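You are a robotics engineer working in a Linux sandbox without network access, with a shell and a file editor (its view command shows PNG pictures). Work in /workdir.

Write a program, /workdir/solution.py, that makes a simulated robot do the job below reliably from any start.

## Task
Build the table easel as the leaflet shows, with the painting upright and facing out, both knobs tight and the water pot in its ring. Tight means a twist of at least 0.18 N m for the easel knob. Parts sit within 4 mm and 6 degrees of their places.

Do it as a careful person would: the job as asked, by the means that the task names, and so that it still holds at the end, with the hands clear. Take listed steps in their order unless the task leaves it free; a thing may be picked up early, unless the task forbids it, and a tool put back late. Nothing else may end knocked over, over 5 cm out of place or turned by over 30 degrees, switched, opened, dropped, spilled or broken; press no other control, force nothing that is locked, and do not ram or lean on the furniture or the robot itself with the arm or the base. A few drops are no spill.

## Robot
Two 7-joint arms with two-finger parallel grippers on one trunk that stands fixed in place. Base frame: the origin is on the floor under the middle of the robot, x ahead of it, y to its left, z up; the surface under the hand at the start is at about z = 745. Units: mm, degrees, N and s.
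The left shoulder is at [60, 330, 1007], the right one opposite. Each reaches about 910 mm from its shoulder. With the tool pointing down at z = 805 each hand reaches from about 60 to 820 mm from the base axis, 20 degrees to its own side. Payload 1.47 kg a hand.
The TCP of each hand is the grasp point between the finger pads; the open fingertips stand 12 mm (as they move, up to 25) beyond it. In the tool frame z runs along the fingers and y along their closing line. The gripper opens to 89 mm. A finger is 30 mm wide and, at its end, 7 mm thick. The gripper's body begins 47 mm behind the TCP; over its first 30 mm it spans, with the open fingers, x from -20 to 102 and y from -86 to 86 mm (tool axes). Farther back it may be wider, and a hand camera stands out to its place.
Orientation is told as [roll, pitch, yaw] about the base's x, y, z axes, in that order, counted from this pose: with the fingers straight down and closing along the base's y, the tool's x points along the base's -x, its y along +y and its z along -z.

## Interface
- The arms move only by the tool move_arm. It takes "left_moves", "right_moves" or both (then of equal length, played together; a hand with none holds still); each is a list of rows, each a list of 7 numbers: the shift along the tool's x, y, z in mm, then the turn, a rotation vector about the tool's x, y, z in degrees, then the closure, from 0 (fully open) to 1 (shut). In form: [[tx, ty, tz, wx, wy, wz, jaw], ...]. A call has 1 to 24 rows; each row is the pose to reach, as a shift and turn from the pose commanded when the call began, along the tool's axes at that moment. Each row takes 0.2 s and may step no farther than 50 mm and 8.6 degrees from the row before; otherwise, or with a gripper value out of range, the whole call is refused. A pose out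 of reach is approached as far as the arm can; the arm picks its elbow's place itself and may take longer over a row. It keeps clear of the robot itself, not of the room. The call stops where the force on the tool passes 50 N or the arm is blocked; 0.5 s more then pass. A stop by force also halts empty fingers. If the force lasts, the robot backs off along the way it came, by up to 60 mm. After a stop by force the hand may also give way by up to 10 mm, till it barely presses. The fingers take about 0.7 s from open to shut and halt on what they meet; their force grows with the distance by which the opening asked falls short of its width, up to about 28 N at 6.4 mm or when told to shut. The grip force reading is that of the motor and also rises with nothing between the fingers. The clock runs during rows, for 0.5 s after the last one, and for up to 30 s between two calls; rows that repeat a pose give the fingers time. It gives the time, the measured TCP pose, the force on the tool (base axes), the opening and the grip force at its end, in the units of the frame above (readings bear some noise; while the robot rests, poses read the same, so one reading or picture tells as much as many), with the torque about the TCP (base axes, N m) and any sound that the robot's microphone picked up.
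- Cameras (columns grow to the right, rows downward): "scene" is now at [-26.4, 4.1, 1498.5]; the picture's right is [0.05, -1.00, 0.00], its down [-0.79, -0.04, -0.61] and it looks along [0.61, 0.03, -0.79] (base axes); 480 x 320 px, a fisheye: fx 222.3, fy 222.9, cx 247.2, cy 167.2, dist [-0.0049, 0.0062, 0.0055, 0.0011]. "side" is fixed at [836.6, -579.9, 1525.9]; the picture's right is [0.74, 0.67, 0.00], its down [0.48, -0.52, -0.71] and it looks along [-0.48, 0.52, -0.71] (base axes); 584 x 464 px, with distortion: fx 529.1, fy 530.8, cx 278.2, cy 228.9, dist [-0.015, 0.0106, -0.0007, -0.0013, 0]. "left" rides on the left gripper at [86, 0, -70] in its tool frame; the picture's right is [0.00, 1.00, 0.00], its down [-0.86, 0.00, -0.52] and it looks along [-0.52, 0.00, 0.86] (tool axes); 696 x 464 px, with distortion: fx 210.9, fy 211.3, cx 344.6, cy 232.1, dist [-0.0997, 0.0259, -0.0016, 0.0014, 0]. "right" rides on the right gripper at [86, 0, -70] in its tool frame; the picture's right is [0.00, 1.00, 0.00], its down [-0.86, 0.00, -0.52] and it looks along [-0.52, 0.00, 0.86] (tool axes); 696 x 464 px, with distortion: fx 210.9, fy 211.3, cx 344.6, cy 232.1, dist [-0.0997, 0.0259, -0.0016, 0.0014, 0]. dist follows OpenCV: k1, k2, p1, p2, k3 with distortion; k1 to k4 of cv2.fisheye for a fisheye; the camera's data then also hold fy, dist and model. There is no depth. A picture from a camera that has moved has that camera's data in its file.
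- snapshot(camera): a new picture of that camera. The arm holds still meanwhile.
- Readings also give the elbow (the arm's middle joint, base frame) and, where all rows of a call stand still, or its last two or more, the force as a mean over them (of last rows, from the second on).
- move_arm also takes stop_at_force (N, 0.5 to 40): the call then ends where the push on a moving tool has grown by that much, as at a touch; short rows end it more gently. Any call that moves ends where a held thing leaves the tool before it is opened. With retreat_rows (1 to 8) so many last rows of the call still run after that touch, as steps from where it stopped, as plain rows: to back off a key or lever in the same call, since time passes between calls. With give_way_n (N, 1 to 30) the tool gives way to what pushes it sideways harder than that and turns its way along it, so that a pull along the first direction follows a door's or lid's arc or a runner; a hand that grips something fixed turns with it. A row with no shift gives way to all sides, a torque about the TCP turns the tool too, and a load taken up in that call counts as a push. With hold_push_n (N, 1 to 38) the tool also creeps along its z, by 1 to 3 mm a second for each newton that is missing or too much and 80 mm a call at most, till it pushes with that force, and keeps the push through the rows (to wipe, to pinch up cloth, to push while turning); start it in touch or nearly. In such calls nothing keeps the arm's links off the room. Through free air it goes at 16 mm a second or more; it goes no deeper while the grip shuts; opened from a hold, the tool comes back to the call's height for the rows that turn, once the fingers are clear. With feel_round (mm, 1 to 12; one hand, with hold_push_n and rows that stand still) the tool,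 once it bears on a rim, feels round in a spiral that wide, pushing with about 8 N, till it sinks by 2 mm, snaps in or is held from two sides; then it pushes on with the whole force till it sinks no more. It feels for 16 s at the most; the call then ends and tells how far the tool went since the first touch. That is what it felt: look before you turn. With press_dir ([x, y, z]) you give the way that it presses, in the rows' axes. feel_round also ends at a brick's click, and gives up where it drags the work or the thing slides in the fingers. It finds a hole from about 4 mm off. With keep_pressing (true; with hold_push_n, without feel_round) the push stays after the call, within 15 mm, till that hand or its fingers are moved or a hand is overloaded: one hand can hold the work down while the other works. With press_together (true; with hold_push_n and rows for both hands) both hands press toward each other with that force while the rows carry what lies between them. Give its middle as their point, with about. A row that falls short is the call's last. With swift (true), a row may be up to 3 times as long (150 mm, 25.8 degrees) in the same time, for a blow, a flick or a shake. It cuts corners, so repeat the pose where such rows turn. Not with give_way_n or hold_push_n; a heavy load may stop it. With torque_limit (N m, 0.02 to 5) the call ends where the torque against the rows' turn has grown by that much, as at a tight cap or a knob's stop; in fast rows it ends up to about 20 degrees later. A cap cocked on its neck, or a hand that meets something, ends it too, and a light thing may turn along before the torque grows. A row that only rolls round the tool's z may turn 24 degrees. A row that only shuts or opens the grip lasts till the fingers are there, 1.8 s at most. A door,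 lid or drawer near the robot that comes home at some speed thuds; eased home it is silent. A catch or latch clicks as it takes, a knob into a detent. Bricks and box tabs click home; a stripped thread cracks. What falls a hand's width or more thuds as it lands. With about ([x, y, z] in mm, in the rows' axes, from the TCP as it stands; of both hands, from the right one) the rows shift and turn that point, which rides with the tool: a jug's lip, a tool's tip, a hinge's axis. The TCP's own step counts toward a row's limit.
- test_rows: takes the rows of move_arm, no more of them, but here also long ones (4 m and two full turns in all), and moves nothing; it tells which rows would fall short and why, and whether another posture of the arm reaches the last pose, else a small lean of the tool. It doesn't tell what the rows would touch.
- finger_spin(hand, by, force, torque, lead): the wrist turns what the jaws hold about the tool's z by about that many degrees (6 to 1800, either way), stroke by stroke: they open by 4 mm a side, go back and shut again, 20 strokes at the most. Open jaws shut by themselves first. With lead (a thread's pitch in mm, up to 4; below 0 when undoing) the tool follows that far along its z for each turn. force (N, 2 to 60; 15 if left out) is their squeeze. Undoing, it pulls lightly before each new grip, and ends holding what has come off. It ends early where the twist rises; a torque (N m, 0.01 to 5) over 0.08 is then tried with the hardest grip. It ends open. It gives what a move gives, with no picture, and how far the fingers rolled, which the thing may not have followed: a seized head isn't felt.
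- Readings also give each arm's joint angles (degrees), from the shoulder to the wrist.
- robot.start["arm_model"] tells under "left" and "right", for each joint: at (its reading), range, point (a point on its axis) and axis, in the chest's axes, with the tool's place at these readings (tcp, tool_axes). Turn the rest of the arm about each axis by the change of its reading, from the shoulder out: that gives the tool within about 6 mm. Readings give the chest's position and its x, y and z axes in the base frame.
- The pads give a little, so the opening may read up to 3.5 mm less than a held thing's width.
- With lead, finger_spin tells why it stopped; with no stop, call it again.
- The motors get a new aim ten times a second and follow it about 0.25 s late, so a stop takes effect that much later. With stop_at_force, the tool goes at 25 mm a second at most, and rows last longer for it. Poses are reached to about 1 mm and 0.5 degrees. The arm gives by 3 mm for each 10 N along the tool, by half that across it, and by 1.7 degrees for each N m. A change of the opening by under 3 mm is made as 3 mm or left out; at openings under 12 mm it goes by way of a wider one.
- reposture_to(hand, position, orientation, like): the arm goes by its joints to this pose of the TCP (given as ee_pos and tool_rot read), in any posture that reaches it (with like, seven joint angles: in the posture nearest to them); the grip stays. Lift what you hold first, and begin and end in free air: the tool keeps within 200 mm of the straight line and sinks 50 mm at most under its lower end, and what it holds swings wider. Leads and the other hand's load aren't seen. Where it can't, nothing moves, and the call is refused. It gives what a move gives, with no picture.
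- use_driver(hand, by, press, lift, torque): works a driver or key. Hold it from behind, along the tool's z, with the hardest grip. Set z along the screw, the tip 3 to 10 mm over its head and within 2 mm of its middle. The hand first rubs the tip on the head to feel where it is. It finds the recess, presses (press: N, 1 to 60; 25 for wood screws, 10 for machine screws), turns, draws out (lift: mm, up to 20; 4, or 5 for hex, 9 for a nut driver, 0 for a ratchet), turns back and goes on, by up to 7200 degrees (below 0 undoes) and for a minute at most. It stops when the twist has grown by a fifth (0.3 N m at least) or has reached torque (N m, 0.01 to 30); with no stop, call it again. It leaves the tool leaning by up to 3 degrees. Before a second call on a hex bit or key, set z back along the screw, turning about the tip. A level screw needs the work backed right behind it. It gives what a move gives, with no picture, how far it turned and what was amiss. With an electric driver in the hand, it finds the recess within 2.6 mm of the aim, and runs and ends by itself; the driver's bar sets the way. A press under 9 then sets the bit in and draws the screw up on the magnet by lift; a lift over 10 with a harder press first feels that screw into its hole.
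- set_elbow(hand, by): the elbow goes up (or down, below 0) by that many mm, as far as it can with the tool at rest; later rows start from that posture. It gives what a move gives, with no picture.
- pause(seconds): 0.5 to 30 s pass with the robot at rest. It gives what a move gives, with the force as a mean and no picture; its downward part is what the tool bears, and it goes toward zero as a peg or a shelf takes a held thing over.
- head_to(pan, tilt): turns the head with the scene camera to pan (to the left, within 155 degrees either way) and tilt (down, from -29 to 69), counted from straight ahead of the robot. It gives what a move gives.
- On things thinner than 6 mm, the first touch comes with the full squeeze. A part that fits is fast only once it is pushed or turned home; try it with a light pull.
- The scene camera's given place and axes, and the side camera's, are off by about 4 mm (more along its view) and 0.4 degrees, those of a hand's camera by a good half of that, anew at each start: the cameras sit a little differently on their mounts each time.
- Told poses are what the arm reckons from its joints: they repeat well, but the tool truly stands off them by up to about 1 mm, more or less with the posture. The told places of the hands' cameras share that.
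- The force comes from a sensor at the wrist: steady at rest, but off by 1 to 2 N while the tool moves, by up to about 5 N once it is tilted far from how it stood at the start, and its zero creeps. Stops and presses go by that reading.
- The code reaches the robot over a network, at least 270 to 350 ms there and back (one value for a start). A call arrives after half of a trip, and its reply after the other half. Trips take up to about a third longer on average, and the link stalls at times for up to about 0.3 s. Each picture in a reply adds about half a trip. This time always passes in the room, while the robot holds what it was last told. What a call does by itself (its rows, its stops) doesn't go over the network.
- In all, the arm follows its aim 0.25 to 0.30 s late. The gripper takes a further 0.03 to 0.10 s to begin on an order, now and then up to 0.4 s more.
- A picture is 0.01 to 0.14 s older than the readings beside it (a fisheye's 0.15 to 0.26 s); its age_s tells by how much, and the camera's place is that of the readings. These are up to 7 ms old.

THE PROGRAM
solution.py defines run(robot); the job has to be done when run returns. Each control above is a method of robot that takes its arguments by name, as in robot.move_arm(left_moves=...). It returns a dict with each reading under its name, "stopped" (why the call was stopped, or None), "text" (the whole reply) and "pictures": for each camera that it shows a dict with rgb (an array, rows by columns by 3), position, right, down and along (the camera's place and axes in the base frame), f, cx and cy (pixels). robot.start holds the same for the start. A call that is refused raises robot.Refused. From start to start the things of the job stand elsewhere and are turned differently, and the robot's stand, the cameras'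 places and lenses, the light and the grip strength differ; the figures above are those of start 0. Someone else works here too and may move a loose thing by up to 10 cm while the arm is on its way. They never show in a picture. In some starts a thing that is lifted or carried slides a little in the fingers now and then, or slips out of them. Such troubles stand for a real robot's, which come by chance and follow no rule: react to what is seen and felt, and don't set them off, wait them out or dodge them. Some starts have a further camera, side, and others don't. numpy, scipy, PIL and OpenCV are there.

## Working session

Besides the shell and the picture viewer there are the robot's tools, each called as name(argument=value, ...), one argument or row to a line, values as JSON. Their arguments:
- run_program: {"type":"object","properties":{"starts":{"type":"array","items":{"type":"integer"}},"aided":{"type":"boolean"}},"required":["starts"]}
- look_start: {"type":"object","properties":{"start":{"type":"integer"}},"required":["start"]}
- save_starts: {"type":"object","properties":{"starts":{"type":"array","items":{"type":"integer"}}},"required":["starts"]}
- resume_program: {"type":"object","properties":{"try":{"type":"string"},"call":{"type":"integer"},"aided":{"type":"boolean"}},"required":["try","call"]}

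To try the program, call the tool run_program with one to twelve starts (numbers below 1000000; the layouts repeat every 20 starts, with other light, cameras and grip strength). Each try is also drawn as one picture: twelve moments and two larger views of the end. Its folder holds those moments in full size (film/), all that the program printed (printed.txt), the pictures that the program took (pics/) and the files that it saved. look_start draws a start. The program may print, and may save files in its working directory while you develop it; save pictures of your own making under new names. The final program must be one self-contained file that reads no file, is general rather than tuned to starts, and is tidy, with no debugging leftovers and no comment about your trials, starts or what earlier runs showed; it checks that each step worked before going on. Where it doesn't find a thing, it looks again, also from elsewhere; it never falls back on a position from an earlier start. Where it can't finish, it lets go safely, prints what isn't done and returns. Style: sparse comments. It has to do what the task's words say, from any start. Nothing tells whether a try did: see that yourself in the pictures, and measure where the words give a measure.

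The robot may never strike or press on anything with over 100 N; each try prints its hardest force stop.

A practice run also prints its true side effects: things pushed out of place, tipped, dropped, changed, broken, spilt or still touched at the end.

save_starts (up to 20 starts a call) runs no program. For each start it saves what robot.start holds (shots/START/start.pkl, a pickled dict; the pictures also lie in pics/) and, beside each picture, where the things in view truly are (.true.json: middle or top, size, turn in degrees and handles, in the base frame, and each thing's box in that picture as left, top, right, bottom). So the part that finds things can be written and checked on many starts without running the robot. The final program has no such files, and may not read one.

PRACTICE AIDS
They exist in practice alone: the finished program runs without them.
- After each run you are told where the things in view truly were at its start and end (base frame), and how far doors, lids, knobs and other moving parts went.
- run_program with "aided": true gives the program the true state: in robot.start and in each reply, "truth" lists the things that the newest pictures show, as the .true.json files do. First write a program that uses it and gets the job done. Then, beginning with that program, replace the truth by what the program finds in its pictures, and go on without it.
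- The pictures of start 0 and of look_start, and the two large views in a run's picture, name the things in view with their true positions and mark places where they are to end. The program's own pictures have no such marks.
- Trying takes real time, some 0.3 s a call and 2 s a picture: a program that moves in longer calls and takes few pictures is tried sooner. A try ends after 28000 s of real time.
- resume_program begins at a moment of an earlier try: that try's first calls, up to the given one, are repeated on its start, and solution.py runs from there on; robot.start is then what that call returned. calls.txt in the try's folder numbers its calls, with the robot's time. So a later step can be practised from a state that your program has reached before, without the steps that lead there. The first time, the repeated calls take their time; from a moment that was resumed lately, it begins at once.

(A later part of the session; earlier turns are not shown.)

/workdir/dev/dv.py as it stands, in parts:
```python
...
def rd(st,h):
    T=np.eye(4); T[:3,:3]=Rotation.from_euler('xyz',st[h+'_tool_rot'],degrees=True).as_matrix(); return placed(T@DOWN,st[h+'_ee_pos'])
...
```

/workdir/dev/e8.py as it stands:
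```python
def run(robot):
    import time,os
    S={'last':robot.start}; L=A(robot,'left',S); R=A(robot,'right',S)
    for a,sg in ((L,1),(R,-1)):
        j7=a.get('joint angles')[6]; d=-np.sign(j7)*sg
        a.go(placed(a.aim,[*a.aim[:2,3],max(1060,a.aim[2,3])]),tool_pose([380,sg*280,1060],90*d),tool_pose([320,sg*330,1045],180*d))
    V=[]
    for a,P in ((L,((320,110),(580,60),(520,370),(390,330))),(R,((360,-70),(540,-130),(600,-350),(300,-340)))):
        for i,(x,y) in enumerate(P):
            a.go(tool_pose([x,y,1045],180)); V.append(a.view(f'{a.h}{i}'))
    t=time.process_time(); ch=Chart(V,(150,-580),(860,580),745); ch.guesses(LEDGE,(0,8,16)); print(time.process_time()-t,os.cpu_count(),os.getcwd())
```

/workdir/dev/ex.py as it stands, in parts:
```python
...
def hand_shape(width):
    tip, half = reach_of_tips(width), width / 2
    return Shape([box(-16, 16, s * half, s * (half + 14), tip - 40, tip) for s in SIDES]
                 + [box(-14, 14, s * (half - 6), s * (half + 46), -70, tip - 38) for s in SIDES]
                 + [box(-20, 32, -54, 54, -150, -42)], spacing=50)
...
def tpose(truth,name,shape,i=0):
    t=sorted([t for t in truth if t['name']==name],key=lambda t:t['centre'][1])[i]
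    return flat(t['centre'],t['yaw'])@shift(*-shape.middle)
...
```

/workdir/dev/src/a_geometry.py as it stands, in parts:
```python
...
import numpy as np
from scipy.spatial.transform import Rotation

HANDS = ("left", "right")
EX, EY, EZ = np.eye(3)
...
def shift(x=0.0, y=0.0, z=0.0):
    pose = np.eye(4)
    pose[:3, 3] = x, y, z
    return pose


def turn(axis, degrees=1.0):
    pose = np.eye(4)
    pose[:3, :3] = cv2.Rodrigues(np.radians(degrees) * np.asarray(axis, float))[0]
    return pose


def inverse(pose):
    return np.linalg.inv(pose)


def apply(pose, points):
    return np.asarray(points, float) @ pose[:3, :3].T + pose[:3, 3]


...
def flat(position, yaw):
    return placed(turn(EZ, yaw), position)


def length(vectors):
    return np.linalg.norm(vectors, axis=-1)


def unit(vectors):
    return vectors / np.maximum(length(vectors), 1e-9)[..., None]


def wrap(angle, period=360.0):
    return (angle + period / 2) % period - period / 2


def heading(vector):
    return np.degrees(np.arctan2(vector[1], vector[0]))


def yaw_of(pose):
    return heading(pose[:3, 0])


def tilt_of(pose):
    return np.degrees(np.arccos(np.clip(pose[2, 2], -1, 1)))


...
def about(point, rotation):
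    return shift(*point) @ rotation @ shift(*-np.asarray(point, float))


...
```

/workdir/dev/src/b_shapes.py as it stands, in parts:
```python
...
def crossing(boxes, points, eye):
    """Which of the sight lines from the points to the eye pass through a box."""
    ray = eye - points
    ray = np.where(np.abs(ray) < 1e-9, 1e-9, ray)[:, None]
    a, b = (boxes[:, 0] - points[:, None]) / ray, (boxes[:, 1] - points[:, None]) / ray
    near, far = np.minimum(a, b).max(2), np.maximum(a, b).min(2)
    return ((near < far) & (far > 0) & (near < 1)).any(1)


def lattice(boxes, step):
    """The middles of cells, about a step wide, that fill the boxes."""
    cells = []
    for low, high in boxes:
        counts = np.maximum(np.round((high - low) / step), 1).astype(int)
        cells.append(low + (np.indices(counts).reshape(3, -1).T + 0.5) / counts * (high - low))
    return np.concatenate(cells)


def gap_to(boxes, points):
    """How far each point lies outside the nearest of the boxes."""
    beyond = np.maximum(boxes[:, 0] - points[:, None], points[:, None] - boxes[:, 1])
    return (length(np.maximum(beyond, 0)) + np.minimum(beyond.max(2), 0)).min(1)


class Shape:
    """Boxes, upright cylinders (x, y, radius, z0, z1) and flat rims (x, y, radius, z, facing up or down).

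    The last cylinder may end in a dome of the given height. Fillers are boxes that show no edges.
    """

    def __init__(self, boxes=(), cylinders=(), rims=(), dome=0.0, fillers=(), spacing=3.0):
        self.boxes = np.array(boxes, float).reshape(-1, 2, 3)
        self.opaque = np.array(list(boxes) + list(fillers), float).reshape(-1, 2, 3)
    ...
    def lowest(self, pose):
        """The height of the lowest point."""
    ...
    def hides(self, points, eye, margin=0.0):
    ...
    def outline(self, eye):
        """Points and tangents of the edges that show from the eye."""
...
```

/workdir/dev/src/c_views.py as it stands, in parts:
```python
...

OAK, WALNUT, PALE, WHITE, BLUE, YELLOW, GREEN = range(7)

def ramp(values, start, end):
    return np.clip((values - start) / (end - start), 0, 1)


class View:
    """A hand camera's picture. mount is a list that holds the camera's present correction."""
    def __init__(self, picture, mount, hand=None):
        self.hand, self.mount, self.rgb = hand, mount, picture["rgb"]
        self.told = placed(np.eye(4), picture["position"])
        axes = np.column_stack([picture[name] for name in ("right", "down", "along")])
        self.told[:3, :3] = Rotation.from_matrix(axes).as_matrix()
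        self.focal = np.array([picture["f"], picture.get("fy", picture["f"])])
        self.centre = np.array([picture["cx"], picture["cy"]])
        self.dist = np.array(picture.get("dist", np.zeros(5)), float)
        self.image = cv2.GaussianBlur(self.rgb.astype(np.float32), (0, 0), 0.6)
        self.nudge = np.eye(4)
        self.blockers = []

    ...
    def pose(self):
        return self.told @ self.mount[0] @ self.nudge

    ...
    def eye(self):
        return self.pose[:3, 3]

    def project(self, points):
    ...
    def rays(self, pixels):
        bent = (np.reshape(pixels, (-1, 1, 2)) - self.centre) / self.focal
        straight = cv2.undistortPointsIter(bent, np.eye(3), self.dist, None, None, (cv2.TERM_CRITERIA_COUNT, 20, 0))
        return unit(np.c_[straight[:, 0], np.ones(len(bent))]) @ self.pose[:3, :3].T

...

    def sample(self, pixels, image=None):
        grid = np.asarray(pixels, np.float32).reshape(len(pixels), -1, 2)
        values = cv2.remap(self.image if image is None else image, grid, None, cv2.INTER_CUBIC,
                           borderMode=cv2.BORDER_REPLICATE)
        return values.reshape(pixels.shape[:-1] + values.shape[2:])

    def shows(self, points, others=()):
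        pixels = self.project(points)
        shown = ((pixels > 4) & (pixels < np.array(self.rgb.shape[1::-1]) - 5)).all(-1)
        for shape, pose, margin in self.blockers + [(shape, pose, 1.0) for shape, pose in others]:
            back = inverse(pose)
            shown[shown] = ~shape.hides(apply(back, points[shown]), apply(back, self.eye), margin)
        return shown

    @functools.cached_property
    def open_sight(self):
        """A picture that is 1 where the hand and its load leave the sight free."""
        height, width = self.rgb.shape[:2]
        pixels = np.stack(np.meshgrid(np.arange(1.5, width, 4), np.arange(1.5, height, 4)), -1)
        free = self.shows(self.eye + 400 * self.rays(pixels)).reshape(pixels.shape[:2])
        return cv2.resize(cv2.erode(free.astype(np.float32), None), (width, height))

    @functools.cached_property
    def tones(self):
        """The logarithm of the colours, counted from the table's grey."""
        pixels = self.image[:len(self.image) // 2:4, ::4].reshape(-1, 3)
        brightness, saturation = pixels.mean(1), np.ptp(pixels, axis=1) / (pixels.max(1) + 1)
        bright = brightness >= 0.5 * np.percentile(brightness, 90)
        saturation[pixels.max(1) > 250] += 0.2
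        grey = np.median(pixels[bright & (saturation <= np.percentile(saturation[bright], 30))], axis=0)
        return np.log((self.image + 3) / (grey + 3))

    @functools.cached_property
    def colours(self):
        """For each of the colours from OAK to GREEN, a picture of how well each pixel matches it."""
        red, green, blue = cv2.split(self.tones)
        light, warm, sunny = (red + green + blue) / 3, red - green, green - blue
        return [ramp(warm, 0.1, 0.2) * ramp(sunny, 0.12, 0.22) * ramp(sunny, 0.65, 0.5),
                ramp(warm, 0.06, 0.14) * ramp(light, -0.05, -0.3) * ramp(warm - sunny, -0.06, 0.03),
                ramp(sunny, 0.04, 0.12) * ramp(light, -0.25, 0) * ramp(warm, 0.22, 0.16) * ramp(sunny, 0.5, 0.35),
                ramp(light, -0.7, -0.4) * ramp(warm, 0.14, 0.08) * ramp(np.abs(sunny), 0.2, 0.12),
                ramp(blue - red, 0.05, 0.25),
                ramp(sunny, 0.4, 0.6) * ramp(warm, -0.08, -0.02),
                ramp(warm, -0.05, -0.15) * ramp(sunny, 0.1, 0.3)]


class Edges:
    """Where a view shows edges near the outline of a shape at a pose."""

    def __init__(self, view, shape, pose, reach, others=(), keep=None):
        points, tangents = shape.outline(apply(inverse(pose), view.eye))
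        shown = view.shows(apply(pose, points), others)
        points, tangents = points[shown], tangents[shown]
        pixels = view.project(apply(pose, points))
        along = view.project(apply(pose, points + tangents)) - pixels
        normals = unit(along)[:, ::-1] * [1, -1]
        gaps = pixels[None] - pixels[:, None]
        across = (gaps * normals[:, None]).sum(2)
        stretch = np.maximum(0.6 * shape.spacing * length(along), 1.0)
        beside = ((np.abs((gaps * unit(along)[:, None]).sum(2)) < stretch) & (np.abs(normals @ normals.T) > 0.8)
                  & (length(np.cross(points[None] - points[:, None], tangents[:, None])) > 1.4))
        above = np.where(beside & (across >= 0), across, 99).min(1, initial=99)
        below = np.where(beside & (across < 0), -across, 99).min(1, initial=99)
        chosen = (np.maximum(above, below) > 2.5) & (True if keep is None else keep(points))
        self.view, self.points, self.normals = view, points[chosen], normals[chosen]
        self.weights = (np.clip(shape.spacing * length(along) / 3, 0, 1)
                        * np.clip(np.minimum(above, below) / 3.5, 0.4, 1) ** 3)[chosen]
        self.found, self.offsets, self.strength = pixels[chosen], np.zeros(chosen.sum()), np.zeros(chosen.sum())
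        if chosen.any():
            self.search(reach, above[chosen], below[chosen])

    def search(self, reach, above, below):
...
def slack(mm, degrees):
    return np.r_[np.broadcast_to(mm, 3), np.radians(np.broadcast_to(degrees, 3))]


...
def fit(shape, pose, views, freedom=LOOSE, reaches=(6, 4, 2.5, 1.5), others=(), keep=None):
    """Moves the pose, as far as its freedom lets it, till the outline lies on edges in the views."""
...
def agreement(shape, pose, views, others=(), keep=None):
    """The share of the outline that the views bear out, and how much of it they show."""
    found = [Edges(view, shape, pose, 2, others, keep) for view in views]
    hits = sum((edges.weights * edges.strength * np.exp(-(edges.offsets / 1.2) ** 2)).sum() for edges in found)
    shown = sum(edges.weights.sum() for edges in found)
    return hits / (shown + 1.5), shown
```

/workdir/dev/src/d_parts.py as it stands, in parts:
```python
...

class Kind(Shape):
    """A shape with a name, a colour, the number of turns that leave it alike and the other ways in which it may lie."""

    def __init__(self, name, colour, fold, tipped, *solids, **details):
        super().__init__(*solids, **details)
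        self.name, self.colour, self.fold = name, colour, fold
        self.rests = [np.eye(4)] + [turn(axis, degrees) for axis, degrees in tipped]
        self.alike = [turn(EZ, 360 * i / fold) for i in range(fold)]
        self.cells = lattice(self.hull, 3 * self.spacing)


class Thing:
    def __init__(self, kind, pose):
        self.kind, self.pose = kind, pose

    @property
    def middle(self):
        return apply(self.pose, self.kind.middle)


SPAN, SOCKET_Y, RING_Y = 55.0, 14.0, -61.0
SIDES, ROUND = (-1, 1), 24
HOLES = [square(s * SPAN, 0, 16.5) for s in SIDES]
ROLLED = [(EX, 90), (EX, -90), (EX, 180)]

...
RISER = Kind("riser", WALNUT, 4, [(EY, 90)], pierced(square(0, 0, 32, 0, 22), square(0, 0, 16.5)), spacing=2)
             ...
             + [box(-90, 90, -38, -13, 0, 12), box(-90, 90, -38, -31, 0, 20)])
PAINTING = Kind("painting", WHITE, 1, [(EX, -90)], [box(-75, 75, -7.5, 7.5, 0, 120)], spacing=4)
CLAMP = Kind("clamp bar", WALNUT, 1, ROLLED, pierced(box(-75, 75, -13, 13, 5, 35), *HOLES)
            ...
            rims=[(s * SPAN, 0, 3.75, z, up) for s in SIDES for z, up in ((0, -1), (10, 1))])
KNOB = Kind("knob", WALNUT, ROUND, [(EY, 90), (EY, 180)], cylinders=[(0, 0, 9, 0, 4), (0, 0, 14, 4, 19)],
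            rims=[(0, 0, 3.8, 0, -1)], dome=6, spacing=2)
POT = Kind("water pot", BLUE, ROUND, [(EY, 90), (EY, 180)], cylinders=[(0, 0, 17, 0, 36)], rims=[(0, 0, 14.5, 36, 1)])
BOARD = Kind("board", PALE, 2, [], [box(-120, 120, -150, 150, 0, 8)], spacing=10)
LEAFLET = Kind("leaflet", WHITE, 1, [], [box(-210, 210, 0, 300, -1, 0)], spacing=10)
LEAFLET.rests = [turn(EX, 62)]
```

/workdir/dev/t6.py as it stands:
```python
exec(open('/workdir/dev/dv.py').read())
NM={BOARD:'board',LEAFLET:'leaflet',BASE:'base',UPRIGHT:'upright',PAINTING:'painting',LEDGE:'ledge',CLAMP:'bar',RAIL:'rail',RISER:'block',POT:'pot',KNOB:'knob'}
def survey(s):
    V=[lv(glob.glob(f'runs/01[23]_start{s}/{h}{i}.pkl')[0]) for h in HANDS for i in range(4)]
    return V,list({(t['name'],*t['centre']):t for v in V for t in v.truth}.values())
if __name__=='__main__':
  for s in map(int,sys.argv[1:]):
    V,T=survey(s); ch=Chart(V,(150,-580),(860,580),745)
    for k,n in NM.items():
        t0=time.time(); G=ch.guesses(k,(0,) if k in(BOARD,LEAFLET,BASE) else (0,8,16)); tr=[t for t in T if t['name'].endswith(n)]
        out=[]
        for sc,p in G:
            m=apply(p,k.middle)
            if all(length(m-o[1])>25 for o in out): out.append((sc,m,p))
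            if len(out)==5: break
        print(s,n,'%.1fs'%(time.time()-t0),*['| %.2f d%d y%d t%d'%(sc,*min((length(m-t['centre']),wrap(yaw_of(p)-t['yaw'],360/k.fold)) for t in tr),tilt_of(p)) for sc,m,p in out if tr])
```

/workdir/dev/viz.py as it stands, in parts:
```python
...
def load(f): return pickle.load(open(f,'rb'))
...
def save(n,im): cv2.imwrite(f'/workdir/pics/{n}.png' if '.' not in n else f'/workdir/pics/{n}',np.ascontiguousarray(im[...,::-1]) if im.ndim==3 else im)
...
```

```bash
cd /workdir; env | grep -i thread; cat runs/013_start17/printed.txt | tail -3
python3 - <<'E'
p='dev/src/c_views.py'; s=open(p).read()
a=s.index("    @functools.cached_property\n    def open_sight"); b=s.index("class Edges:")
s=s[:a]+'''    @functools.cached_property
    def tones(self):
        """The logarithm of the colours, counted from the table's grey."""
        pixels = self.image[:len(self.image) // 2:4, ::4].reshape(-1, 3) / 64
        brightness, saturation = pixels.mean(1), np.ptp(pixels, axis=1) / (pixels.max(1) + 1)
        bright = brightness >= 0.5 * np.percentile(brightness, 90)
        saturation[pixels.max(1) > 250] += 0.2
        grey = np.median(pixels[bright & (saturation <= np.percentile(saturation[bright], 30))], axis=0)
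        return np.log((self.image / np.float32(64) + 3) / np.float32(grey + 3)).astype(np.float16)

    @functools.cached_property
    def colours(self):
        """How well each pixel matches each of the colours from OAK to GREEN, from 0 to 255."""
        red, green, blue = cv2.split(self.tones.astype(np.float32))
        light, warm, sunny = (red + green + blue) / 3, red - green, green - blue
        plain = ramp(np.abs(warm), 0.12, 0.06) * ramp(np.abs(sunny), 0.14, 0.07)
        return cv2.merge([cv2.convertScaleAbs(match, alpha=255) for match in (
            ramp(warm, 0.1, 0.2) * ramp(sunny, 0.12, 0.22) * ramp(sunny, 0.65, 0.5),
            ramp(warm, 0.06, 0.14) * ramp(light, -0.05, -0.3) * ramp(warm - sunny, -0.06, 0.03),
            ramp(sunny, 0.04, 0.12) * ramp(light, -0.25, 0) * ramp(warm, 0.22, 0.16) * ramp(sunny, 0.5, 0.35),
            plain * ramp(light, -0.7, -0.4),
            plain * ramp(light, 0, 0.2),
            ramp(blue - red, 0.05, 0.25),
            ramp(sunny, 0.4, 0.6) * ramp(warm, -0.08, -0.02),
            ramp(warm, -0.05, -0.15) * ramp(sunny, 0.1, 0.3))])

    def match(self, colour, points):
        """How well the picture matches the colour at those of the points that it shows."""
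        columns, rows = np.round(self.project(points[self.shows(points)])).astype(int).T
        return self.colours[rows, columns, colour] / 255


'''+s[b:]
s=s.replace("OAK, WALNUT, PALE, WHITE, BLUE, YELLOW, GREEN = range(7)","OAK, WALNUT, PALE, GREY, WHITE, BLUE, YELLOW, GREEN = range(8)")
s=s.replace("self.image = cv2.GaussianBlur(self.rgb.astype(np.float32), (0, 0), 0.6)","self.image = cv2.GaussianBlur(64 * self.rgb.astype(np.uint16), (0, 0), 0.6)")
s=s.replace('''    def sample(self, pixels, image=None):
        grid = np.asarray(pixels, np.float32).reshape(len(pixels), -1, 2)
        values = cv2.remap(self.image if image is None else image, grid, None, cv2.INTER_CUBIC,
                           borderMode=cv2.BORDER_REPLICATE)
        return values.reshape(pixels.shape[:-1] + values.shape[2:])
''','''    def sample(self, pixels):
        grid = np.asarray(pixels, np.float32).reshape(len(pixels), -1, 2)
        values = cv2.remap(self.image, grid, None, cv2.INTER_CUBIC, borderMode=cv2.BORDER_REPLICATE)
        return values.reshape(*pixels.shape[:-1], 3) / np.float32(64)
''')
# cheaper neighbour test
a=s.index("        gaps = pixels[None]"); b=s.index("        chosen = (np.maximum")
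s=s[:a]+'''        stretch = np.maximum(0.6 * shape.spacing * length(along), 1.0)
        pairs = KDTree(pixels).query_pairs(2 * reach + 5, output_type="ndarray")
        i, j = np.r_[pairs, pairs[:, ::-1]].T
        across = ((pixels[j] - pixels[i]) * normals[i]).sum(1)
        beside = ((np.abs(((pixels[j] - pixels[i]) * unit(along)[i]).sum(1)) < stretch[j])
                  & (np.abs((normals[i] * normals[j]).sum(1)) > 0.8)
                  & (length(np.cross(points[j] - points[i], tangents[i])) > 1.4))
        above, below = room = np.full((2, len(points)), 99.0)
        np.minimum.at(room, ((across[beside] < 0).astype(int), i[beside]), np.abs(across[beside]))
'''+s[b:]
open(p,'w').write(s)
p='dev/src/a_geometry.py'; s=open(p).read()
s=s.replace("from scipy.spatial.transform import Rotation\n","from scipy.spatial import KDTree\nfrom scipy.spatial.transform import Rotation\n")
s=s.replace("    return np.linalg.norm(vectors, axis=-1)","    return np.sqrt(np.einsum(\"...i,...i\", vectors, vectors))")
open(p,'w').write(s)
p='dev/src/b_shapes.py'; s=open(p).read()
a=s.index('    ray = eye - points\n    ray = np.where'); b=s.index('def lattice')
s=s[:a]+'''    ray = eye - points
    ray = np.where(np.abs(ray) < 1e-9, 1e-9, ray)
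    near, far = 0, 1
    for axis in range(3):
        a, b = ((boxes[:, side, axis, None] - points[:, axis]) / ray[:, axis] for side in (0, 1))
        near, far = np.maximum(near, np.minimum(a, b)), np.minimum(far, np.maximum(a, b))
    return (near < far).any(0)


'''+s[b:]
a=s.index('    beyond = np.maximum(boxes'); b=s.index('class Shape')
s=s[:a]+'''    centres, halves = boxes.mean(1).T[..., None], np.ptp(boxes, axis=1).T[..., None] / 2
    beyond = np.abs(points.T[:, None] - centres) - halves
    return (np.sqrt((np.maximum(beyond, 0) ** 2).sum(0)) + np.minimum(beyond.max(0), 0)).min(0)


'''+s[b:]
open(p,'w').write(s)
E
cat > dev/src/e_search.py <<'E'


# ---------------------------------------------------------------- finding things on the table

def nearest_views(views, point, count):
    showing = [view for view in views if view.shows(point[None])[0]]
    return sorted(showing, key=lambda view: length(view.eye - point))[:count]


def overlap(kind, pose, thing):
    return (gap_to(thing.kind.hull, apply(inverse(thing.pose) @ pose, kind.cells)) < 1).mean()


def outlines(things):
    return [(thing.kind, thing.pose) for thing in things]


def grades(values):
    return np.clip(15 * values + 0.5, 0, 15).astype(np.uint8)


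class Chart:
    """Edges and colours of several views, laid over one another on level sheets above the table.

    A sheet has a layer for each colour, one for upright edges and one for each direction of level edges.
    """

    CELL, STEP, UPRIGHT, LEVEL, TURNS = 3.0, 4.0, 8, 9, 16

    def __init__(self, views, low, high, table):
        self.views, self.low, self.table, self.sheets = views, np.array(low, float), table, {}
        self.size = 4 * np.ceil((np.array(high) - low) / self.CELL / 4).astype(int)
        self.sights = [self.sight(view) for view in views]
        top = np.uint8(self.sheet(0)[GREY] + self.sheet(0)[PALE] > 8)
        top = cv2.morphologyEx(top, cv2.MORPH_OPEN, np.ones((7, 7)))
        self.top = cv2.fillConvexPoly(top, cv2.convexHull(cv2.findNonZero(top)), 1) if top.any() else top + 1

    @staticmethod
    def sight(view):
        """A picture of brightness, of tint, and of where the hand and its load leave the sight free."""
        height, width = view.rgb.shape[:2]
        pixels = np.stack(np.meshgrid(np.arange(3.5, width, 8), np.arange(3.5, height, 8)), -1)
        free = view.shows(view.eye + 400 * view.rays(pixels)).reshape(pixels.shape[:2]).astype(np.float32)
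        red, green, blue = cv2.split(cv2.GaussianBlur(view.tones.astype(np.float32), (0, 0), 0.6))
        return (1000 * cv2.merge([green, 1.7 * (red - blue), cv2.resize(free, (width, height))])).astype(np.int16)

    def sheet(self, height):
        level = round(height / self.STEP)
        if level not in self.sheets:
            self.sheets[level] = self.lay(self.table + level * self.STEP)
        return self.sheets[level]

    def lay(self, z):
        cells = self.low + self.CELL * (4 * np.moveaxis(np.indices(self.size // 4), 0, -1) + 1.5)
        points = np.dstack([cells, np.full(cells.shape[:2], z)])
        total, level, upright, colours = 0.3, 0, 0, 0
        for view, sight in zip(self.views, self.sights):
            ray = points - view.eye
            grid, way, weight = (cv2.resize(np.float32(part), None, fx=4, fy=4)
                                 for part in (view.project(points), unit(ray[..., :2]), (400 / length(ray)) ** 3))
            *tones, free = cv2.split(cv2.remap(sight, grid, None, cv2.INTER_LINEAR))
            weight *= free > 990
            tensor = sum((cv2.Scharr(tone, cv2.CV_32F, 0, 1) + 1j * cv2.Scharr(tone, cv2.CV_32F, 1, 0)) ** 2
                         for tone in tones)
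            edges = tensor * (-weight / (np.abs(tensor) + 2800 ** 2))
            total, level = total + weight, level + edges
            upright = upright + (edges * (way[..., 0] - 1j * way[..., 1]) ** 2).real
            colours = colours + weight[..., None] * cv2.remap(view.colours, grid, None, cv2.INTER_NEAREST)
        edges = [upright] + [(level * np.complex64(np.exp(-2j * np.pi * i / self.TURNS))).real
                             for i in range(self.TURNS)]
        edges = [grades(layer / total) for layer in edges]
        return ([grades(layer / (255 * total)) for layer in cv2.split(colours)]
                + [(layer + cv2.dilate(layer, None) + 1) // 2 for layer in edges])

    def marks(self, kind, rest):
        """What the sheets should show of a thing lying so: groups of marks, each a point, a layer and a direction."""
        points, tangents = kind.outline(apply(inverse(rest), [1, 2, 9000]))
        points, tangents = apply(rest, points), tangents @ rest[:3, :3].T
        below = (length(points[:, None, :2] - points[:, :2]) < 0.7 * kind.spacing) & (points[:, 2:] < points[:, 2] - 2)
        level = (np.abs(tangents[:, 2]) < 0.5) & ~below.any(1) & (points[:, 2] < 150)
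        lengthwise = np.abs(tangents[:, 0]) > 0.7
        groups = [[(point, self.LEVEL, heading(tangent)) for point, tangent in zip(points[chosen], tangents[chosen])]
                  for chosen in (level & lengthwise, level & ~lengthwise)]
        upright = apply(rest, kind.points[np.abs(kind.tangents @ rest[2, :3]) > 0.99])
        groups.append([(point - EZ * (point[2] % 40), self.UPRIGHT, None) for point in upright if point[2] > 80])
        groups.append([(point - EZ * (point[2] > 40) * wrap(point[2], 40), kind.colour, None)
                       for point in apply(rest, kind.cells)])
        choose = np.random.default_rng(0).permutation
        return [[group[i] for i in choose(len(group))[:17]] for group in groups if group]

    def gather(self, marks, yaw, lift):
        """For each cell, how well the marks are borne out if the thing lies there."""
        total = np.zeros(self.size, np.uint8)
        offsets = np.round(apply(turn(EZ, yaw), [mark[0] for mark in marks])[:, :2] / self.CELL).astype(int)
        windows = np.c_[np.maximum(-offsets, 0), np.maximum(offsets, 0), np.maximum(self.size - np.abs(offsets), 0)]
        for (point, layer, way), (a, b, c, d, h, w) in zip(marks, windows.tolist()):
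            layer += 0 if way is None else round((way + yaw) / 180 * self.TURNS) % self.TURNS
            total[a:a + h, b:b + w] += self.sheet(point[2] + lift)[layer][c:c + h, d:d + w]
        return cv2.LUT(total, np.float32(np.log(np.arange(256) / (15 * len(marks)) + 0.1)))

    def guesses(self, kind, rests, lifts):
        """Scores and poses of the places that look most like the thing, the best first."""
        found = []
        for rest in rests:
            rest = shift(*-apply(rest, kind.middle)[:2], -kind.lowest(rest)) @ rest
            period = 360 / kind.fold if abs(rest[2, 2]) > 0.99 else 360
            yaws = np.linspace(0, period, int(np.ceil(period * min(kind.radius, 150) / 340)), endpoint=False)
            groups, trials = self.marks(kind, rest), list(itertools.product(yaws, lifts))
            best, which = np.full(self.size, -99, np.float32), np.zeros(self.size, np.int16)
            for index, trial in enumerate(trials):
                score = sum(self.gather(marks, *trial) for marks in groups)
                which[score > best] = index
                best = np.maximum(best, score)
            best = np.exp(best / len(groups)) * self.top
            for _ in range(14):
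                i, j = np.unravel_index(best.argmax(), best.shape)
                yaw, lift = trials[which[i, j]]
                place = [*self.low + self.CELL * np.array([i, j]), self.table + lift]
                found.append((float(best[i, j]), flat(place, yaw) @ rest))
                best[max(i - 7, 0):i + 8, max(j - 7, 0):j + 8] = 0
        return sorted(found, key=lambda guess: -guess[0])
E
sed -i 's/ch.guesses(k,(0,)/ch.guesses(k,k.rests if k.radius<40 else k.rests[:1],(0,)/' dev/t6.py; echo "cv2.setNumThreads(1)" >> dev/dv.py; /usr/bin/time -f "%U %S %M" python3 dev/t6.py 16 10 || time python3 dev/t6.py 16 10
```

```text
16 board 0.2s | 0.79 d9 y0 t0 | 0.78 d12 y0 t0 | 0.65 d42 y87 t0 | 0.64 d56 y0 t0 | 0.63 d61 y0 t0
16 leaflet 0.4s | 0.59 d149 y-5 t62 | 0.57 d150 y-14 t62 | 0.57 d200 y7 t62 | 0.56 d193 y-1 t62 | 0.55 d476 y-3 t62
16 base 0.4s | 0.82 d2 y-2 t0 | 0.65 d32 y0 t0 | 0.59 d34 y-179 t0 | 0.58 d44 y-2 t0 | 0.58 d31 y-179 t0
16 upright 0.6s | 0.99 d8 y2 t0 | 0.93 d7 y39 t0 | 0.92 d25 y0 t0 | 0.83 d23 y14 t0 | 0.75 d28 y30 t0
16 painting 0.5s | 0.66 d0 y0 t0 | 0.64 d378 y-179 t0 | 0.59 d319 y-168 t0 | 0.58 d137 y149 t0 | 0.58 d265 y173 t0
16 ledge 0.4s | 0.82 d1 y0 t0 | 0.68 d213 y-91 t0 | 0.67 d279 y90 t0 | 0.66 d243 y-88 t0 | 0.65 d305 y86 t0
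16 bar 0.4s | 0.83 d2 y-1 t0 | 0.63 d26 y-178 t0 | 0.58 d27 y-1 t0 | 0.58 d30 y3 t0 | 0.53 d57 y3 t0
16 rail 0.2s | 0.77 d2 y-2 t0 | 0.63 d227 y-90 t0 | 0.62 d262 y2 t0 | 0.61 d303 y-85 t0 | 0.61 d323 y2 t0
16 block 0.1s | 0.83 d2 y5 t0 | 0.81 d475 y5 t90 | 0.79 d358 y5 t90 | 0.77 d1 y0 t0 | 0.71 d475 y5 t90
16 pot 0.1s | 0.65 d2 y-1 t180 | 0.42 d501 y5 t90 | 0.40 d382 y6 t90 | 0.36 d546 y2 t90 | 0.36 d215 y6 t90
16 knob 0.1s | 0.88 d1 y0 t0 | 0.77 d482 y4 t90 | 0.75 d85 y-1 t90 | 0.72 d1 y1 t0 | 0.72 d691 y-1 t90
10 board 0.2s | 0.81 d9 y0 t0 | 0.68 d13 y0 t0 | 0.63 d62 y0 t0 | 0.59 d35 y-90 t0 | 0.58 d39 y-90 t0
10 leaflet 0.5s | 0.53 d30 y-2 t62 | 0.52 d132 y0 t62 | 0.51 d238 y4 t62 | 0.51 d48 y0 t62 | 0.50 d56 y-2 t62
10 base 0.4s | 0.82 d3 y1 t0 | 0.63 d29 y4 t0 | 0.62 d29 y-178 t0 | 0.60 d31 y-175 t0 | 0.56 d238 y55 t0
10 upright 0.6s | 0.99 d6 y18 t0 | 0.96 d8 y-24 t0 | 0.87 d24 y26 t0 | 0.73 d28 y-7 t0 | 0.72 d336 y4 t0
10 painting 0.5s | 0.62 d8 y177 t0 | 0.58 d449 y9 t0 | 0.56 d354 y-175 t0 | 0.53 d469 y177 t0 | 0.53 d482 y-165 t0
10 ledge 0.4s | 0.80 d8 y1 t0 | 0.69 d227 y122 t0 | 0.69 d308 y-55 t0 | 0.67 d282 y126 t0 | 0.65 d253 y-55 t0
10 bar 0.5s | 0.84 d3 y-1 t0 | 0.60 d25 y-178 t0 | 0.60 d27 y-1 t0 | 0.56 d27 y-1 t0 | 0.47 d57 y3 t0
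10 rail 0.2s | 0.75 d9 y1 t0 | 0.72 d312 y36 t0 | 0.67 d94 y1 t0 | 0.66 d273 y-50 t0 | 0.65 d327 y-64 t0
10 block 0.1s | 0.80 d8 y7 t0 | 0.80 d508 y7 t90 | 0.74 d389 y7 t90 | 0.71 d6 y-5 t0 | 0.66 d481 y7 t90
10 pot 0.1s | 0.63 d4 y-3 t180 | 0.43 d536 y-3 t90 | 0.40 d448 y0 t90 | 0.37 d408 y4 t90 | 0.34 d610 y0 t90
10 knob 0.1s | 0.85 d2 y0 t0 | 0.81 d758 y-4 t90 | 0.79 d603 y-4 t90 | 0.77 d1 y6 t0 | 0.73 d113 y0 t180bash: /usr/bin/time: No such file or directory

real	0m9.090s
user	0m8.299s
sys	0m0.447s
```

```bash
cd /workdir; cat > dev/t5.py <<'E'
exec(open('/workdir/dev/t6.py').read().split("if __name__")[0])
ims=[]
pal=np.array([[200,130,40],[110,30,30],[240,220,150],[90,90,90],[160,160,160],[0,0,255],[255,255,0],[0,255,0]])/255
p=load('runs/002_start0/paint0.pkl'); v=View(p,[np.eye(4)])
def face(v,P,s):
    u,w=np.meshgrid(np.linspace(-85,85,255),np.linspace(130,-10,210)); X=apply(P,np.dstack([u,0*u+7.5*s,w])); g=v.project(X).astype(np.float32)
    return [cv2.remap(v.rgb,g,None,cv2.INTER_LINEAR),np.clip(cv2.remap(v.colours,g,None,cv2.INTER_NEAREST)@pal,0,255).astype(np.uint8)]
ims+=face(v,flat([520,-260,753],-90),-1)
for s,i,sd in ((10,4,-1),(10,6,1),(18,7,-1),(18,6,1),(1,5,1),(2,4,-1),(19,7,-1),(2,5,1)):
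    V,T=survey(s); ims+=face(V[i],tpose(T,'flower painting',PAINTING),sd)
save('a',grid(ims,6))
E
python3 dev/t5.py
```

```text
(no output)
```

View /workdir/pics/a.png

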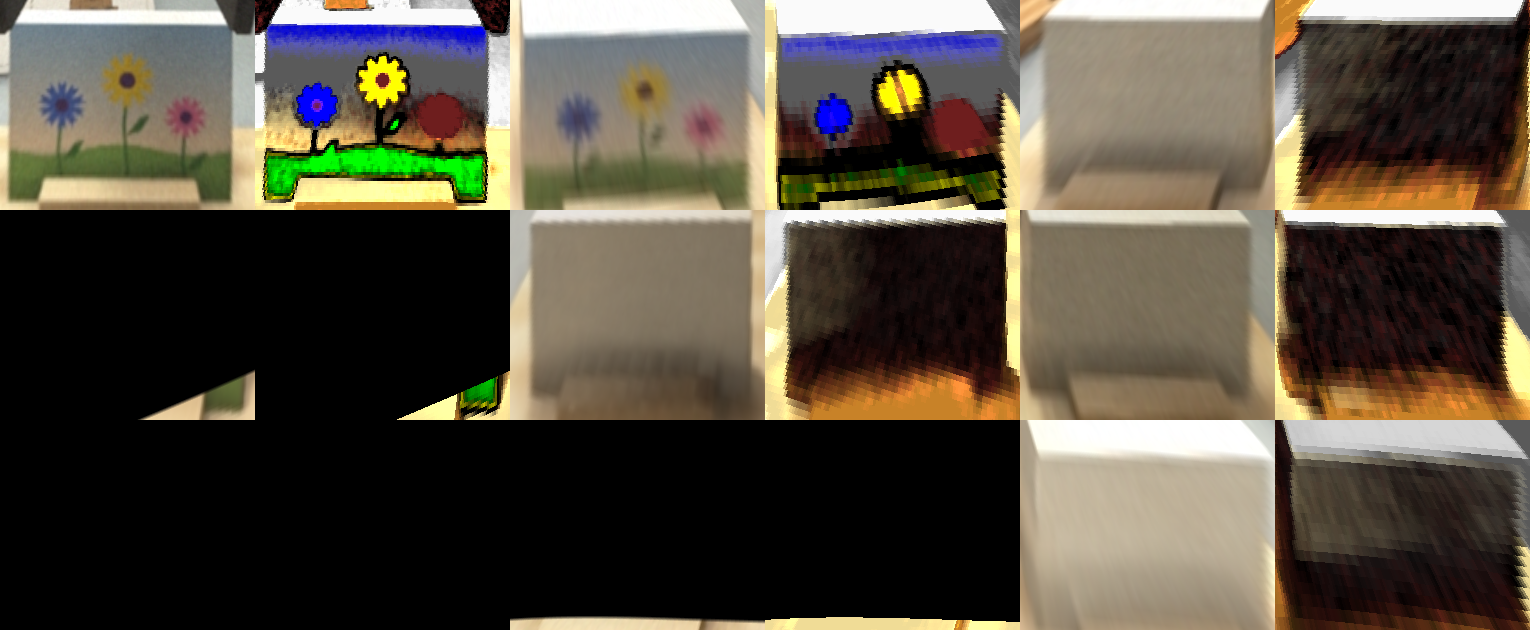

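```bash
cd /workdir; python3 - <<'E'
p='dev/src/c_views.py'; s=open(p).read()
s=s.replace("ramp(warm, -0.05, -0.15) * ramp(sunny, 0.1, 0.3)","ramp(warm, 0.03, -0.05) * ramp(sunny, 0.15, 0.3)")
open(p,'w').write(s)
p='dev/src/d_parts.py'; s=open(p).read()
a=s.index('class Kind'); b=s.index('class Thing')
s=s[:a]+'''class Kind(Shape):
    """A shape with a name, the number of turns that leave it alike and the other ways in which it may lie.

    paint is its colour throughout, or pairs of a colour and of points just outside its surface.
    """

    def __init__(self, name, paint, fold, tipped, *solids, **details):
        super().__init__(*solids, **details)
        self.name, self.paint, self.fold = name, paint, fold
        self.rests = [np.eye(4)] + [turn(axis, degrees) for axis, degrees in tipped]
        self.alike = [turn(EZ, 360 * i / fold) for i in range(fold)]
        self.cells = lattice(self.hull, 3 * self.spacing)

    def painted(self, eye):
        if isinstance(self.paint, int):
            return [(self.paint, self.cells)]
        return [(colour, points[~self.hides(points, eye)]) for colour, points in self.paint]


'''+s[b:]
s=s.replace('''SPAN, SOCKET_Y''','''def circle(radius, z, count=8):
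    return np.array([apply(turn(EZ, 360 * i / count), [radius, 0, z]) for i in range(count)])


SPAN, SOCKET_Y''',1)
s=s.replace('''ROLLED =''','''FLOWERS = [(WHITE, np.linspace([-60, 0, 121], [60, 0, 121], 9)), (GREEN, np.linspace([-60, -8, 23], [60, -8, 23], 9)),
           (BLUE, np.linspace([-60, -8, 114], [60, -8, 114], 9)), (YELLOW, circle(11, -8)[:, [0, 2, 1]] + 82 * EZ)]
ROLLED =''')
s=s.replace('Kind("painting", WHITE,','Kind("painting", FLOWERS,')
s=s.replace('''KNOB = Kind("knob", WALNUT, ROUND, [(EY, 90), (EY, 180)], cylinders=[(0, 0, 9, 0, 4), (0, 0, 14, 4, 19)],
            rims=''','''KNOB = Kind("knob", [(WALNUT, np.r_[circle(14.2, 12), circle(8, 24), circle(12, 3.8)]), (YELLOW, circle(6.5, -0.2, 12))],
            ROUND, [(EY, 90), (EY, 180)], cylinders=[(0, 0, 9, 0, 4), (0, 0, 14, 4, 19)],
            rims=''')
s=s.replace('''POT = Kind("water pot", BLUE, ROUND, [(EY, 90), (EY, 180)], cylinders''','''POT = Kind("water pot", [(BLUE, np.r_[circle(17.2, 10), circle(17.2, 26), circle(16, 36.2), circle(9, -0.2)])],
           ROUND, [(EY, 90), (EY, 180)], cylinders''')
s=s.replace('Kind("leaflet", WHITE','Kind("leaflet", GREY')
open(p,'w').write(s)
p='dev/src/e_search.py'; s=open(p).read()
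s=s.replace('''        points, tangents = kind.outline(apply(inverse(rest), [1, 2, 9000]))
''','''        eye = apply(inverse(rest), [1, 2, 9000])
        points, tangents = kind.outline(eye)
''')
s=s.replace('''wrap(point[2], 40), kind.colour, None)
                       for point in apply(rest, kind.cells)])''','''wrap(point[2], 40), colour, None)
                       for colour, spots in kind.painted(eye) for point in apply(rest, spots)])''')
s=s.replace('''def grades(''','''def likeness(kind, pose, views, others=()):
    """How like the thing the views look there (0 to 1), and the weight of the evidence for just this pose."""
    share, shown = agreement(kind, pose, views, others)
    matches = np.concatenate([view.match(colour, apply(pose, points)) for view in views
                              for colour, points in kind.painted(apply(inverse(pose), view.eye))] + [[0.3]])
    return share * (0.3 + 0.7 * matches.mean()), shown * (share - 0.35) + 2 * (matches - 0.3).sum() * (
        not isinstance(kind.paint, int))


def grades(''')
s+='''
    def find(self, kind, count, known, rests):
        """The things of this kind that the views show, besides the known ones."""
        lifts = (0,) if kind in (BOARD, LEAFLET) else (0, 8, 16)
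        solid = [thing for thing in known if thing.kind is not BOARD]
        guesses = [pose for _, pose in self.guesses(kind, rests, lifts)
                   if all(overlap(kind, pose, thing) < 0.15 for thing in solid)]
        found = []
        for _ in range(count + 4):
            if not guesses or sum(merit > SURE for merit, _ in found) >= count:
                break
            middle = apply(guesses[0], kind.middle)
            views = nearest_views(self.views, middle, 4)
            poses = [pose for pose in guesses if length(apply(pose, kind.middle) - middle) < 16]
            poses += [about(middle, turn(EZ, 180)) @ pose for pose in poses if kind.fold == 1 or abs(pose[2, 2]) < 0.5]
            poses = [fit(kind, pose, views, slack(5, 6), (4, 2.5, 1.5), outlines(solid)) for pose in poses]
            (merit, _), pose = max(((likeness(kind, pose, views, outlines(solid)), pose) for pose in poses),
                                   key=lambda result: result[0][1])
            found.append((merit, Thing(kind, pose)))
            guesses = [guess for guess in guesses if length(apply(guess, kind.middle) - middle) >= 16
                       and (merit < SURE or overlap(kind, guess, found[-1][1]) < 0.15)]
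        things = []
        self.last = found
        for merit, thing in sorted(found, key=lambda result: -result[0]):
            if merit > LIKELY and all(overlap(kind, thing.pose, other) < 0.15 for other in things):
                things.append(thing)
        return things[:count]


SURE, LIKELY = 0.9, 0.1
'''
open(p,'w').write(s)
E
cat > dev/t7.py <<'E'
exec(open('/workdir/dev/t6.py').read().split("if __name__")[0])
for s in map(int,sys.argv[1:]):
    V,T=survey(s); t0=time.time(); ch=Chart(V,(150,-580),(860,580),745); known=[]; out=[]
    for k,n in NM.items():
        tr=[t for t in T if t['name'].endswith(n)]; c=2 if k in(BOARD,UPRIGHT,RISER,KNOB) else 1
        F=ch.find(k,c,known,k.rests if k.radius<40 else k.rests[:1]); known+=F
        o=n[:4]
        for f in F:
            m=[a for a,b in ch.last if b is f][0]; o+=' %d'%(100*m)
            if not tr: continue
            t=min(tr,key=lambda t:length(f.middle-t['centre'])); d=length((f.middle-t['centre'])[:2 if k is BOARD else 3]); y=wrap(yaw_of(f.pose)-t['yaw'],360/k.fold)*(k.fold<9); tl=tilt_of(f.pose)-t['tilt']-62*(k is LEAFLET)
            if d>3.5+28*(k is LEAFLET) or abs(y)>4 or abs(tl)>8: o+='(d%d y%d t%d)'%(d,y,tl)
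        out.append(o+'/%d'%(100*max([a for a,b in ch.last if b not in F]+[0])))
    print(s,'%.0fs'%(time.time()-t0),*out)
E
(python3 dev/t7.py 10 11 13 16 17 18 19 0 > /tmp/a.txt & python3 dev/t7.py 1 2 3 4 5 6 7 8 9 > /tmp/b.txt; wait); cat /tmp/a.txt /tmp/b.txt
```

```text
10 14s boar 47(d4 y0 t0) 45/34 leaf 20(d655 y-4 t0)/19 base 57(d3 y0 t0)/26 upri 59(d11 y-1 t0) 46(d4 y4 t0)/22 pain 53(d5 y0 t1)/12 ledg 69(d6 y0 t1)/48 bar 59(d5 y0 t0)/36 rail 68(d5 y0 t1)/16 bloc 69(d7 y0 t1) 49(d5 y0 t-7)/18 pot 24(d5 y0 t2)/10 knob 72(d4 y0 t2) 41/15
11 13s boar 60 52/41 leaf 32(d581 y-10 t0)/31 base 52/31 upri 33(d2 y38 t0) 23(d11 y-43 t1)/20 pain 48/8 ledg 78(d4 y0 t0)/38 bar 65/47 rail 70/43 bloc 70(d4 y0 t0) 65(d3 y0 t1)/25 pot 37/10 knob 71 38(d5 y0 t0)/21
13 13s boar 49 44(d4 y0 t1)/34 leaf 26(d583 y11 t0)/25 base 44/24 upri 49(d8 y17 t0) 46(d10 y-24 t0)/17 pain 37(d4 y0 t1)/5 ledg 76/48 bar 68(d6 y0 t0)/40 rail 72/31 bloc 79 73/22 pot 20(d4 y0 t2)/14 knob 70(d5 y0 t0) 51(d5 y0 t3)/16
16 13s boar 55 50/40 leaf 27(d557 y-2 t0)/27 base 53/31 upri 47(d9 y1 t0) 26(d23 y23 t0)/21 pain 49/18 ledg 52/26 bar 71/39 rail 63/39 bloc 63 50(d4 y1 t1)/25 pot 30/13 knob 49 47(d2 y0 t-82)/15
17 13s boar 55 47/33 leaf 24(d530 y0 t0)/21 base 52(d3 y0 t0)/32 upri 32(d9 y-6 t0) 28(d10 y-19 t1)/15 pain 46(d3 y1 t2)/13 ledg 78/53 bar 44/25 rail 61/30 bloc 63 43(d9 y2 t4)/16 pot 30(d4 y0 t0)/10 knob 57 41/16
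18 13s boar 49 41(d4 y0 t0)/30 leaf 22(d229 y-8 t0)/21 base 58(d4 y0 t0)/30 upri 58(d10 y-3 t0) 31(d8 y34 t0)/22 pain 51(d4 y0 t1)/7 ledg 64(d3 y0 t0)/31 bar 61(d4 y0 t0)/35 rail 65(d3 y0 t1)/44 bloc 73(d4 y0 t0) 64(d4 y1 t2)/23 pot 27/14 knob 77 72(d4 y0 t0)/19
19 13s boar 50 49/35 leaf 22(d271 y-7 t0)/21 base 57/27 upri 61 38(d4 y32 t0)/23 pain 53/15 ledg 81/47 bar 72/40 rail 69/47 bloc 79 68/39 pot 28(d4 y0 t0)/15 knob 64 34(d3 y0 t0)/20
0 14s boar 52(d5 y0 t0) 51/33 leaf 12(d200 y-15 t0)/11 base 61(d5 y0 t0)/31 upri 45(d4 y36 t0) 37(d9 y-35 t0)/31 pain 39/8 ledg 68(d5 y0 t0)/47 bar 72(d5 y0 t0)/42 rail 72(d5 y0 t0)/20 bloc 78(d5 y0 t0) 64(d5 y0 t0)/16 pot 30/15 knob 53(d5 y0 t1) 50(d4 y0 t1)/18
1 14s boar 53(d6 y0 t0) 50(d3 y0 t0)/45 leaf 22(d306 y3 t0)/21 base 53(d4 y0 t1)/34 upri 37(d10 y35 t0) 36(d3 y-36 t0)/27 pain 45/24 ledg 78(d6 y0 t0)/43 bar 53/32 rail 71(d5 y0 t1)/50 bloc 81(d6 y0 t0) 63(d5 y1 t1)/22 pot 25(d3 y0 t2)/9 knob 77(d4 y0 t0) 60(d3 y0 t0)/23
2 13s boar 51 32(d4 y0 t0)/32 leaf 28(d512 y-18 t0)/27 base 35(d5 y0 t1)/23 upri 41(d5 y0 t0) 30(d10 y-37 t0)/28 pain 39(d3 y0 t0)/8 ledg 73(d3 y0 t1)/50 bar 72(d3 y0 t0)/39 rail 53/27 bloc 79 71/14 pot 31/11 knob 73(d4 y0 t2) 52(d4 y0 t-1)/13
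3 13s boar 48(d6 y0 t0) 42/35 leaf 24(d551 y-4 t0)/23 base 45(d3 y0 t0)/26 upri 49(d7 y3 t0) 23(d33 y4 t0)/22 pain 28(d4 y0 t2)/7 ledg 64(d7 y0 t1)/33 bar 73/31 rail 72(d7 y0 t4)/23 bloc 60(d8 y0 t-2) 54(d8 y1 t2)/27 pot 38/9 knob 76(d4 y0 t0) 48/17
4 12s boar 62 54/38 leaf 25(d479 y6 t0)/24 base 58/32 upri 43(d4 y-19 t0) 30(d5 y-10 t0)/14 pain 44(d6 y0 t0)/17 ledg 74/48 bar 57(d5 y0 t0)/30 rail 79/0 bloc 81 58/25 pot 34(d3 y0 t1)/9 knob 77(d5 y0 t1) 75(d4 y0 t2)/18
5 12s boar 59 51/44 leaf 28(d509 y-6 t0)/28 base 53(d7 y0 t0)/22 upri 42(d6 y-2 t0) 35(d0 y10 t0)/20 pain 53/40 ledg 65(d6 y0 t0)/37 bar 69/29 rail 74(d4 y1 t2)/26 bloc 72(d5 y0 t0) 43(d3 y0 t-12)/43 pot 32/11 knob 52 45/17
6 13s boar 58 52(d5 y0 t0)/41 leaf 36(d477 y18 t0)/36 base 50(d6 y0 t0)/27 upri 38(d8 y37 t0) 36(d5 y-42 t0)/30 pain 48(d5 y0 t0)/7 ledg 72(d5 y0 t1)/50 bar 62(d5 y0 t0)/34 rail 77(d5 y0 t1)/46 bloc 61(d3 y-1 t1) 38(d7 y0 t-20)/23 pot 30/10 knob 72(d6 y0 t-6) 71(d6 y0 t1)/13
7 11s boar 51 33/31 leaf 24(d497 y0 t0)/23 base 55(d4 y0 t0)/26 upri 53(d4 y0 t0) 26(d4 y36 t0)/25 pain 69(d4 y179 t0)/37 ledg 79/28 bar 49/28 rail 61/20 bloc 62 50(d6 y0 t0)/24 pot 34/7 knob 72 69(d4 y0 t0)/17
8 13s boar 56(d4 y0 t0) 45(d4 y0 t0)/42 leaf 35(d471 y0 t0)/35 base 57(d4 y0 t0)/32 upri 37(d6 y36 t0) 34(d9 y34 t1)/32 pain 45(d4 y1 t1)/6 ledg 63(d4 y0 t0)/41 bar 65(d3 y0 t0)/36 rail 65(d3 y0 t1)/0 bloc 64(d4 y0 t0) 39(d6 y-4 t-13)/21 pot 34(d4 y0 t0)/12 knob 68(d5 y0 t1) 66(d5 y0 t2)/26
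9 13s boar 55(d3 y0 t0) 47/43 leaf 35(d449 y-5 t0)/34 base 48(d5 y0 t0)/28 upri 36(d8 y14 t1) 30(d3 y-38 t0)/23 pain 56/7 ledg 72/40 bar 71(d3 y0 t0)/43 rail 60/41 bloc 79 43(d9 y0 t1)/24 pot 31/8 knob 75(d3 y0 t3) 67(d3 y0 t3)/21
```

```bash
cd /workdir; python3 - <<'E'
p='dev/src/e_search.py'; s=open(p).read()
s=s.replace(" & ~below.any(1) & (points[:, 2] < 150)"," & ~below.any(1)")
s=s.replace("rest[2, :3]) > 0.99])","rest[2, :3]) > 0.8])").replace("if point[2] > 80])","if point[2] > 40])")
open(p,'w').write(s)
E
cat > dev/t5.py <<'E'
exec(open('/workdir/dev/t6.py').read().split("if __name__")[0])
ims=[]
for s in (10,11,13,16,17,18,19,0,1,2,3,5,6,7):
    V,T=survey(s); d=load(f'shots/{s}/start.pkl'); S=[]
    for h in HANDS:
        v=View(d['pictures'][h],[np.eye(4)],h); v.blockers=[(hand_shape(88),rd(d,h),2.5)]; S.append(v)
    ch=Chart(V+S,(500,-480),(1050,480),745); G=[g for g in ch.guesses(LEAFLET,LEAFLET.rests,(0,)) if g[1][0,1]>.3]; t=[t for t in T if 'leaf' in t['name']]
    print(s,[(round(sc,2),*np.int32(apply(inverse(flat(t[0]['centre'],t[0]['yaw'])),p[:3,3])[:2]).tolist(),int(yaw_of(p)-t[0]['yaw'])) for sc,p in G[:3] if t])
    if s in(16,6):
        for v in (S[0],V[1]):
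            im=v.rgb.copy()
            for q in v.project(apply(G[0][1],LEAFLET.points)): cv2.circle(im,tuple(map(int,q)),1,(255,0,0))
            ims.append(im)
save('a',grid(ims,2))
E
python3 dev/t5.py
```

```text
10 []
11 [(0.57, 143, -237, -4), (0.56, 65, -249, -18)]
13 []
16 [(0.59, 101, -248, -17), (0.56, 179, -250, -12)]
17 []
18 [(0.59, 74, -213, 3), (0.56, 132, -234, -5), (0.54, 44, -213, 6)]
19 [(0.55, 170, -225, -21), (0.55, 182, -265, -9)]
0 [(0.59, 60, -228, -22), (0.59, 17, -178, -6), (0.59, -18, -179, -8)]
1 [(0.54, 199, -226, -10)]
2 []
3 []
5 []
6 []Traceback (most recent call last):
  File "/workdir/dev/t5.py", line 12, in <module>
    for q in v.project(apply(G[0][1],LEAFLET.points)): cv2.circle(im,tuple(map(int,q)),1,(255,0,0))
                             ~^^^
IndexError: list index out of range
```

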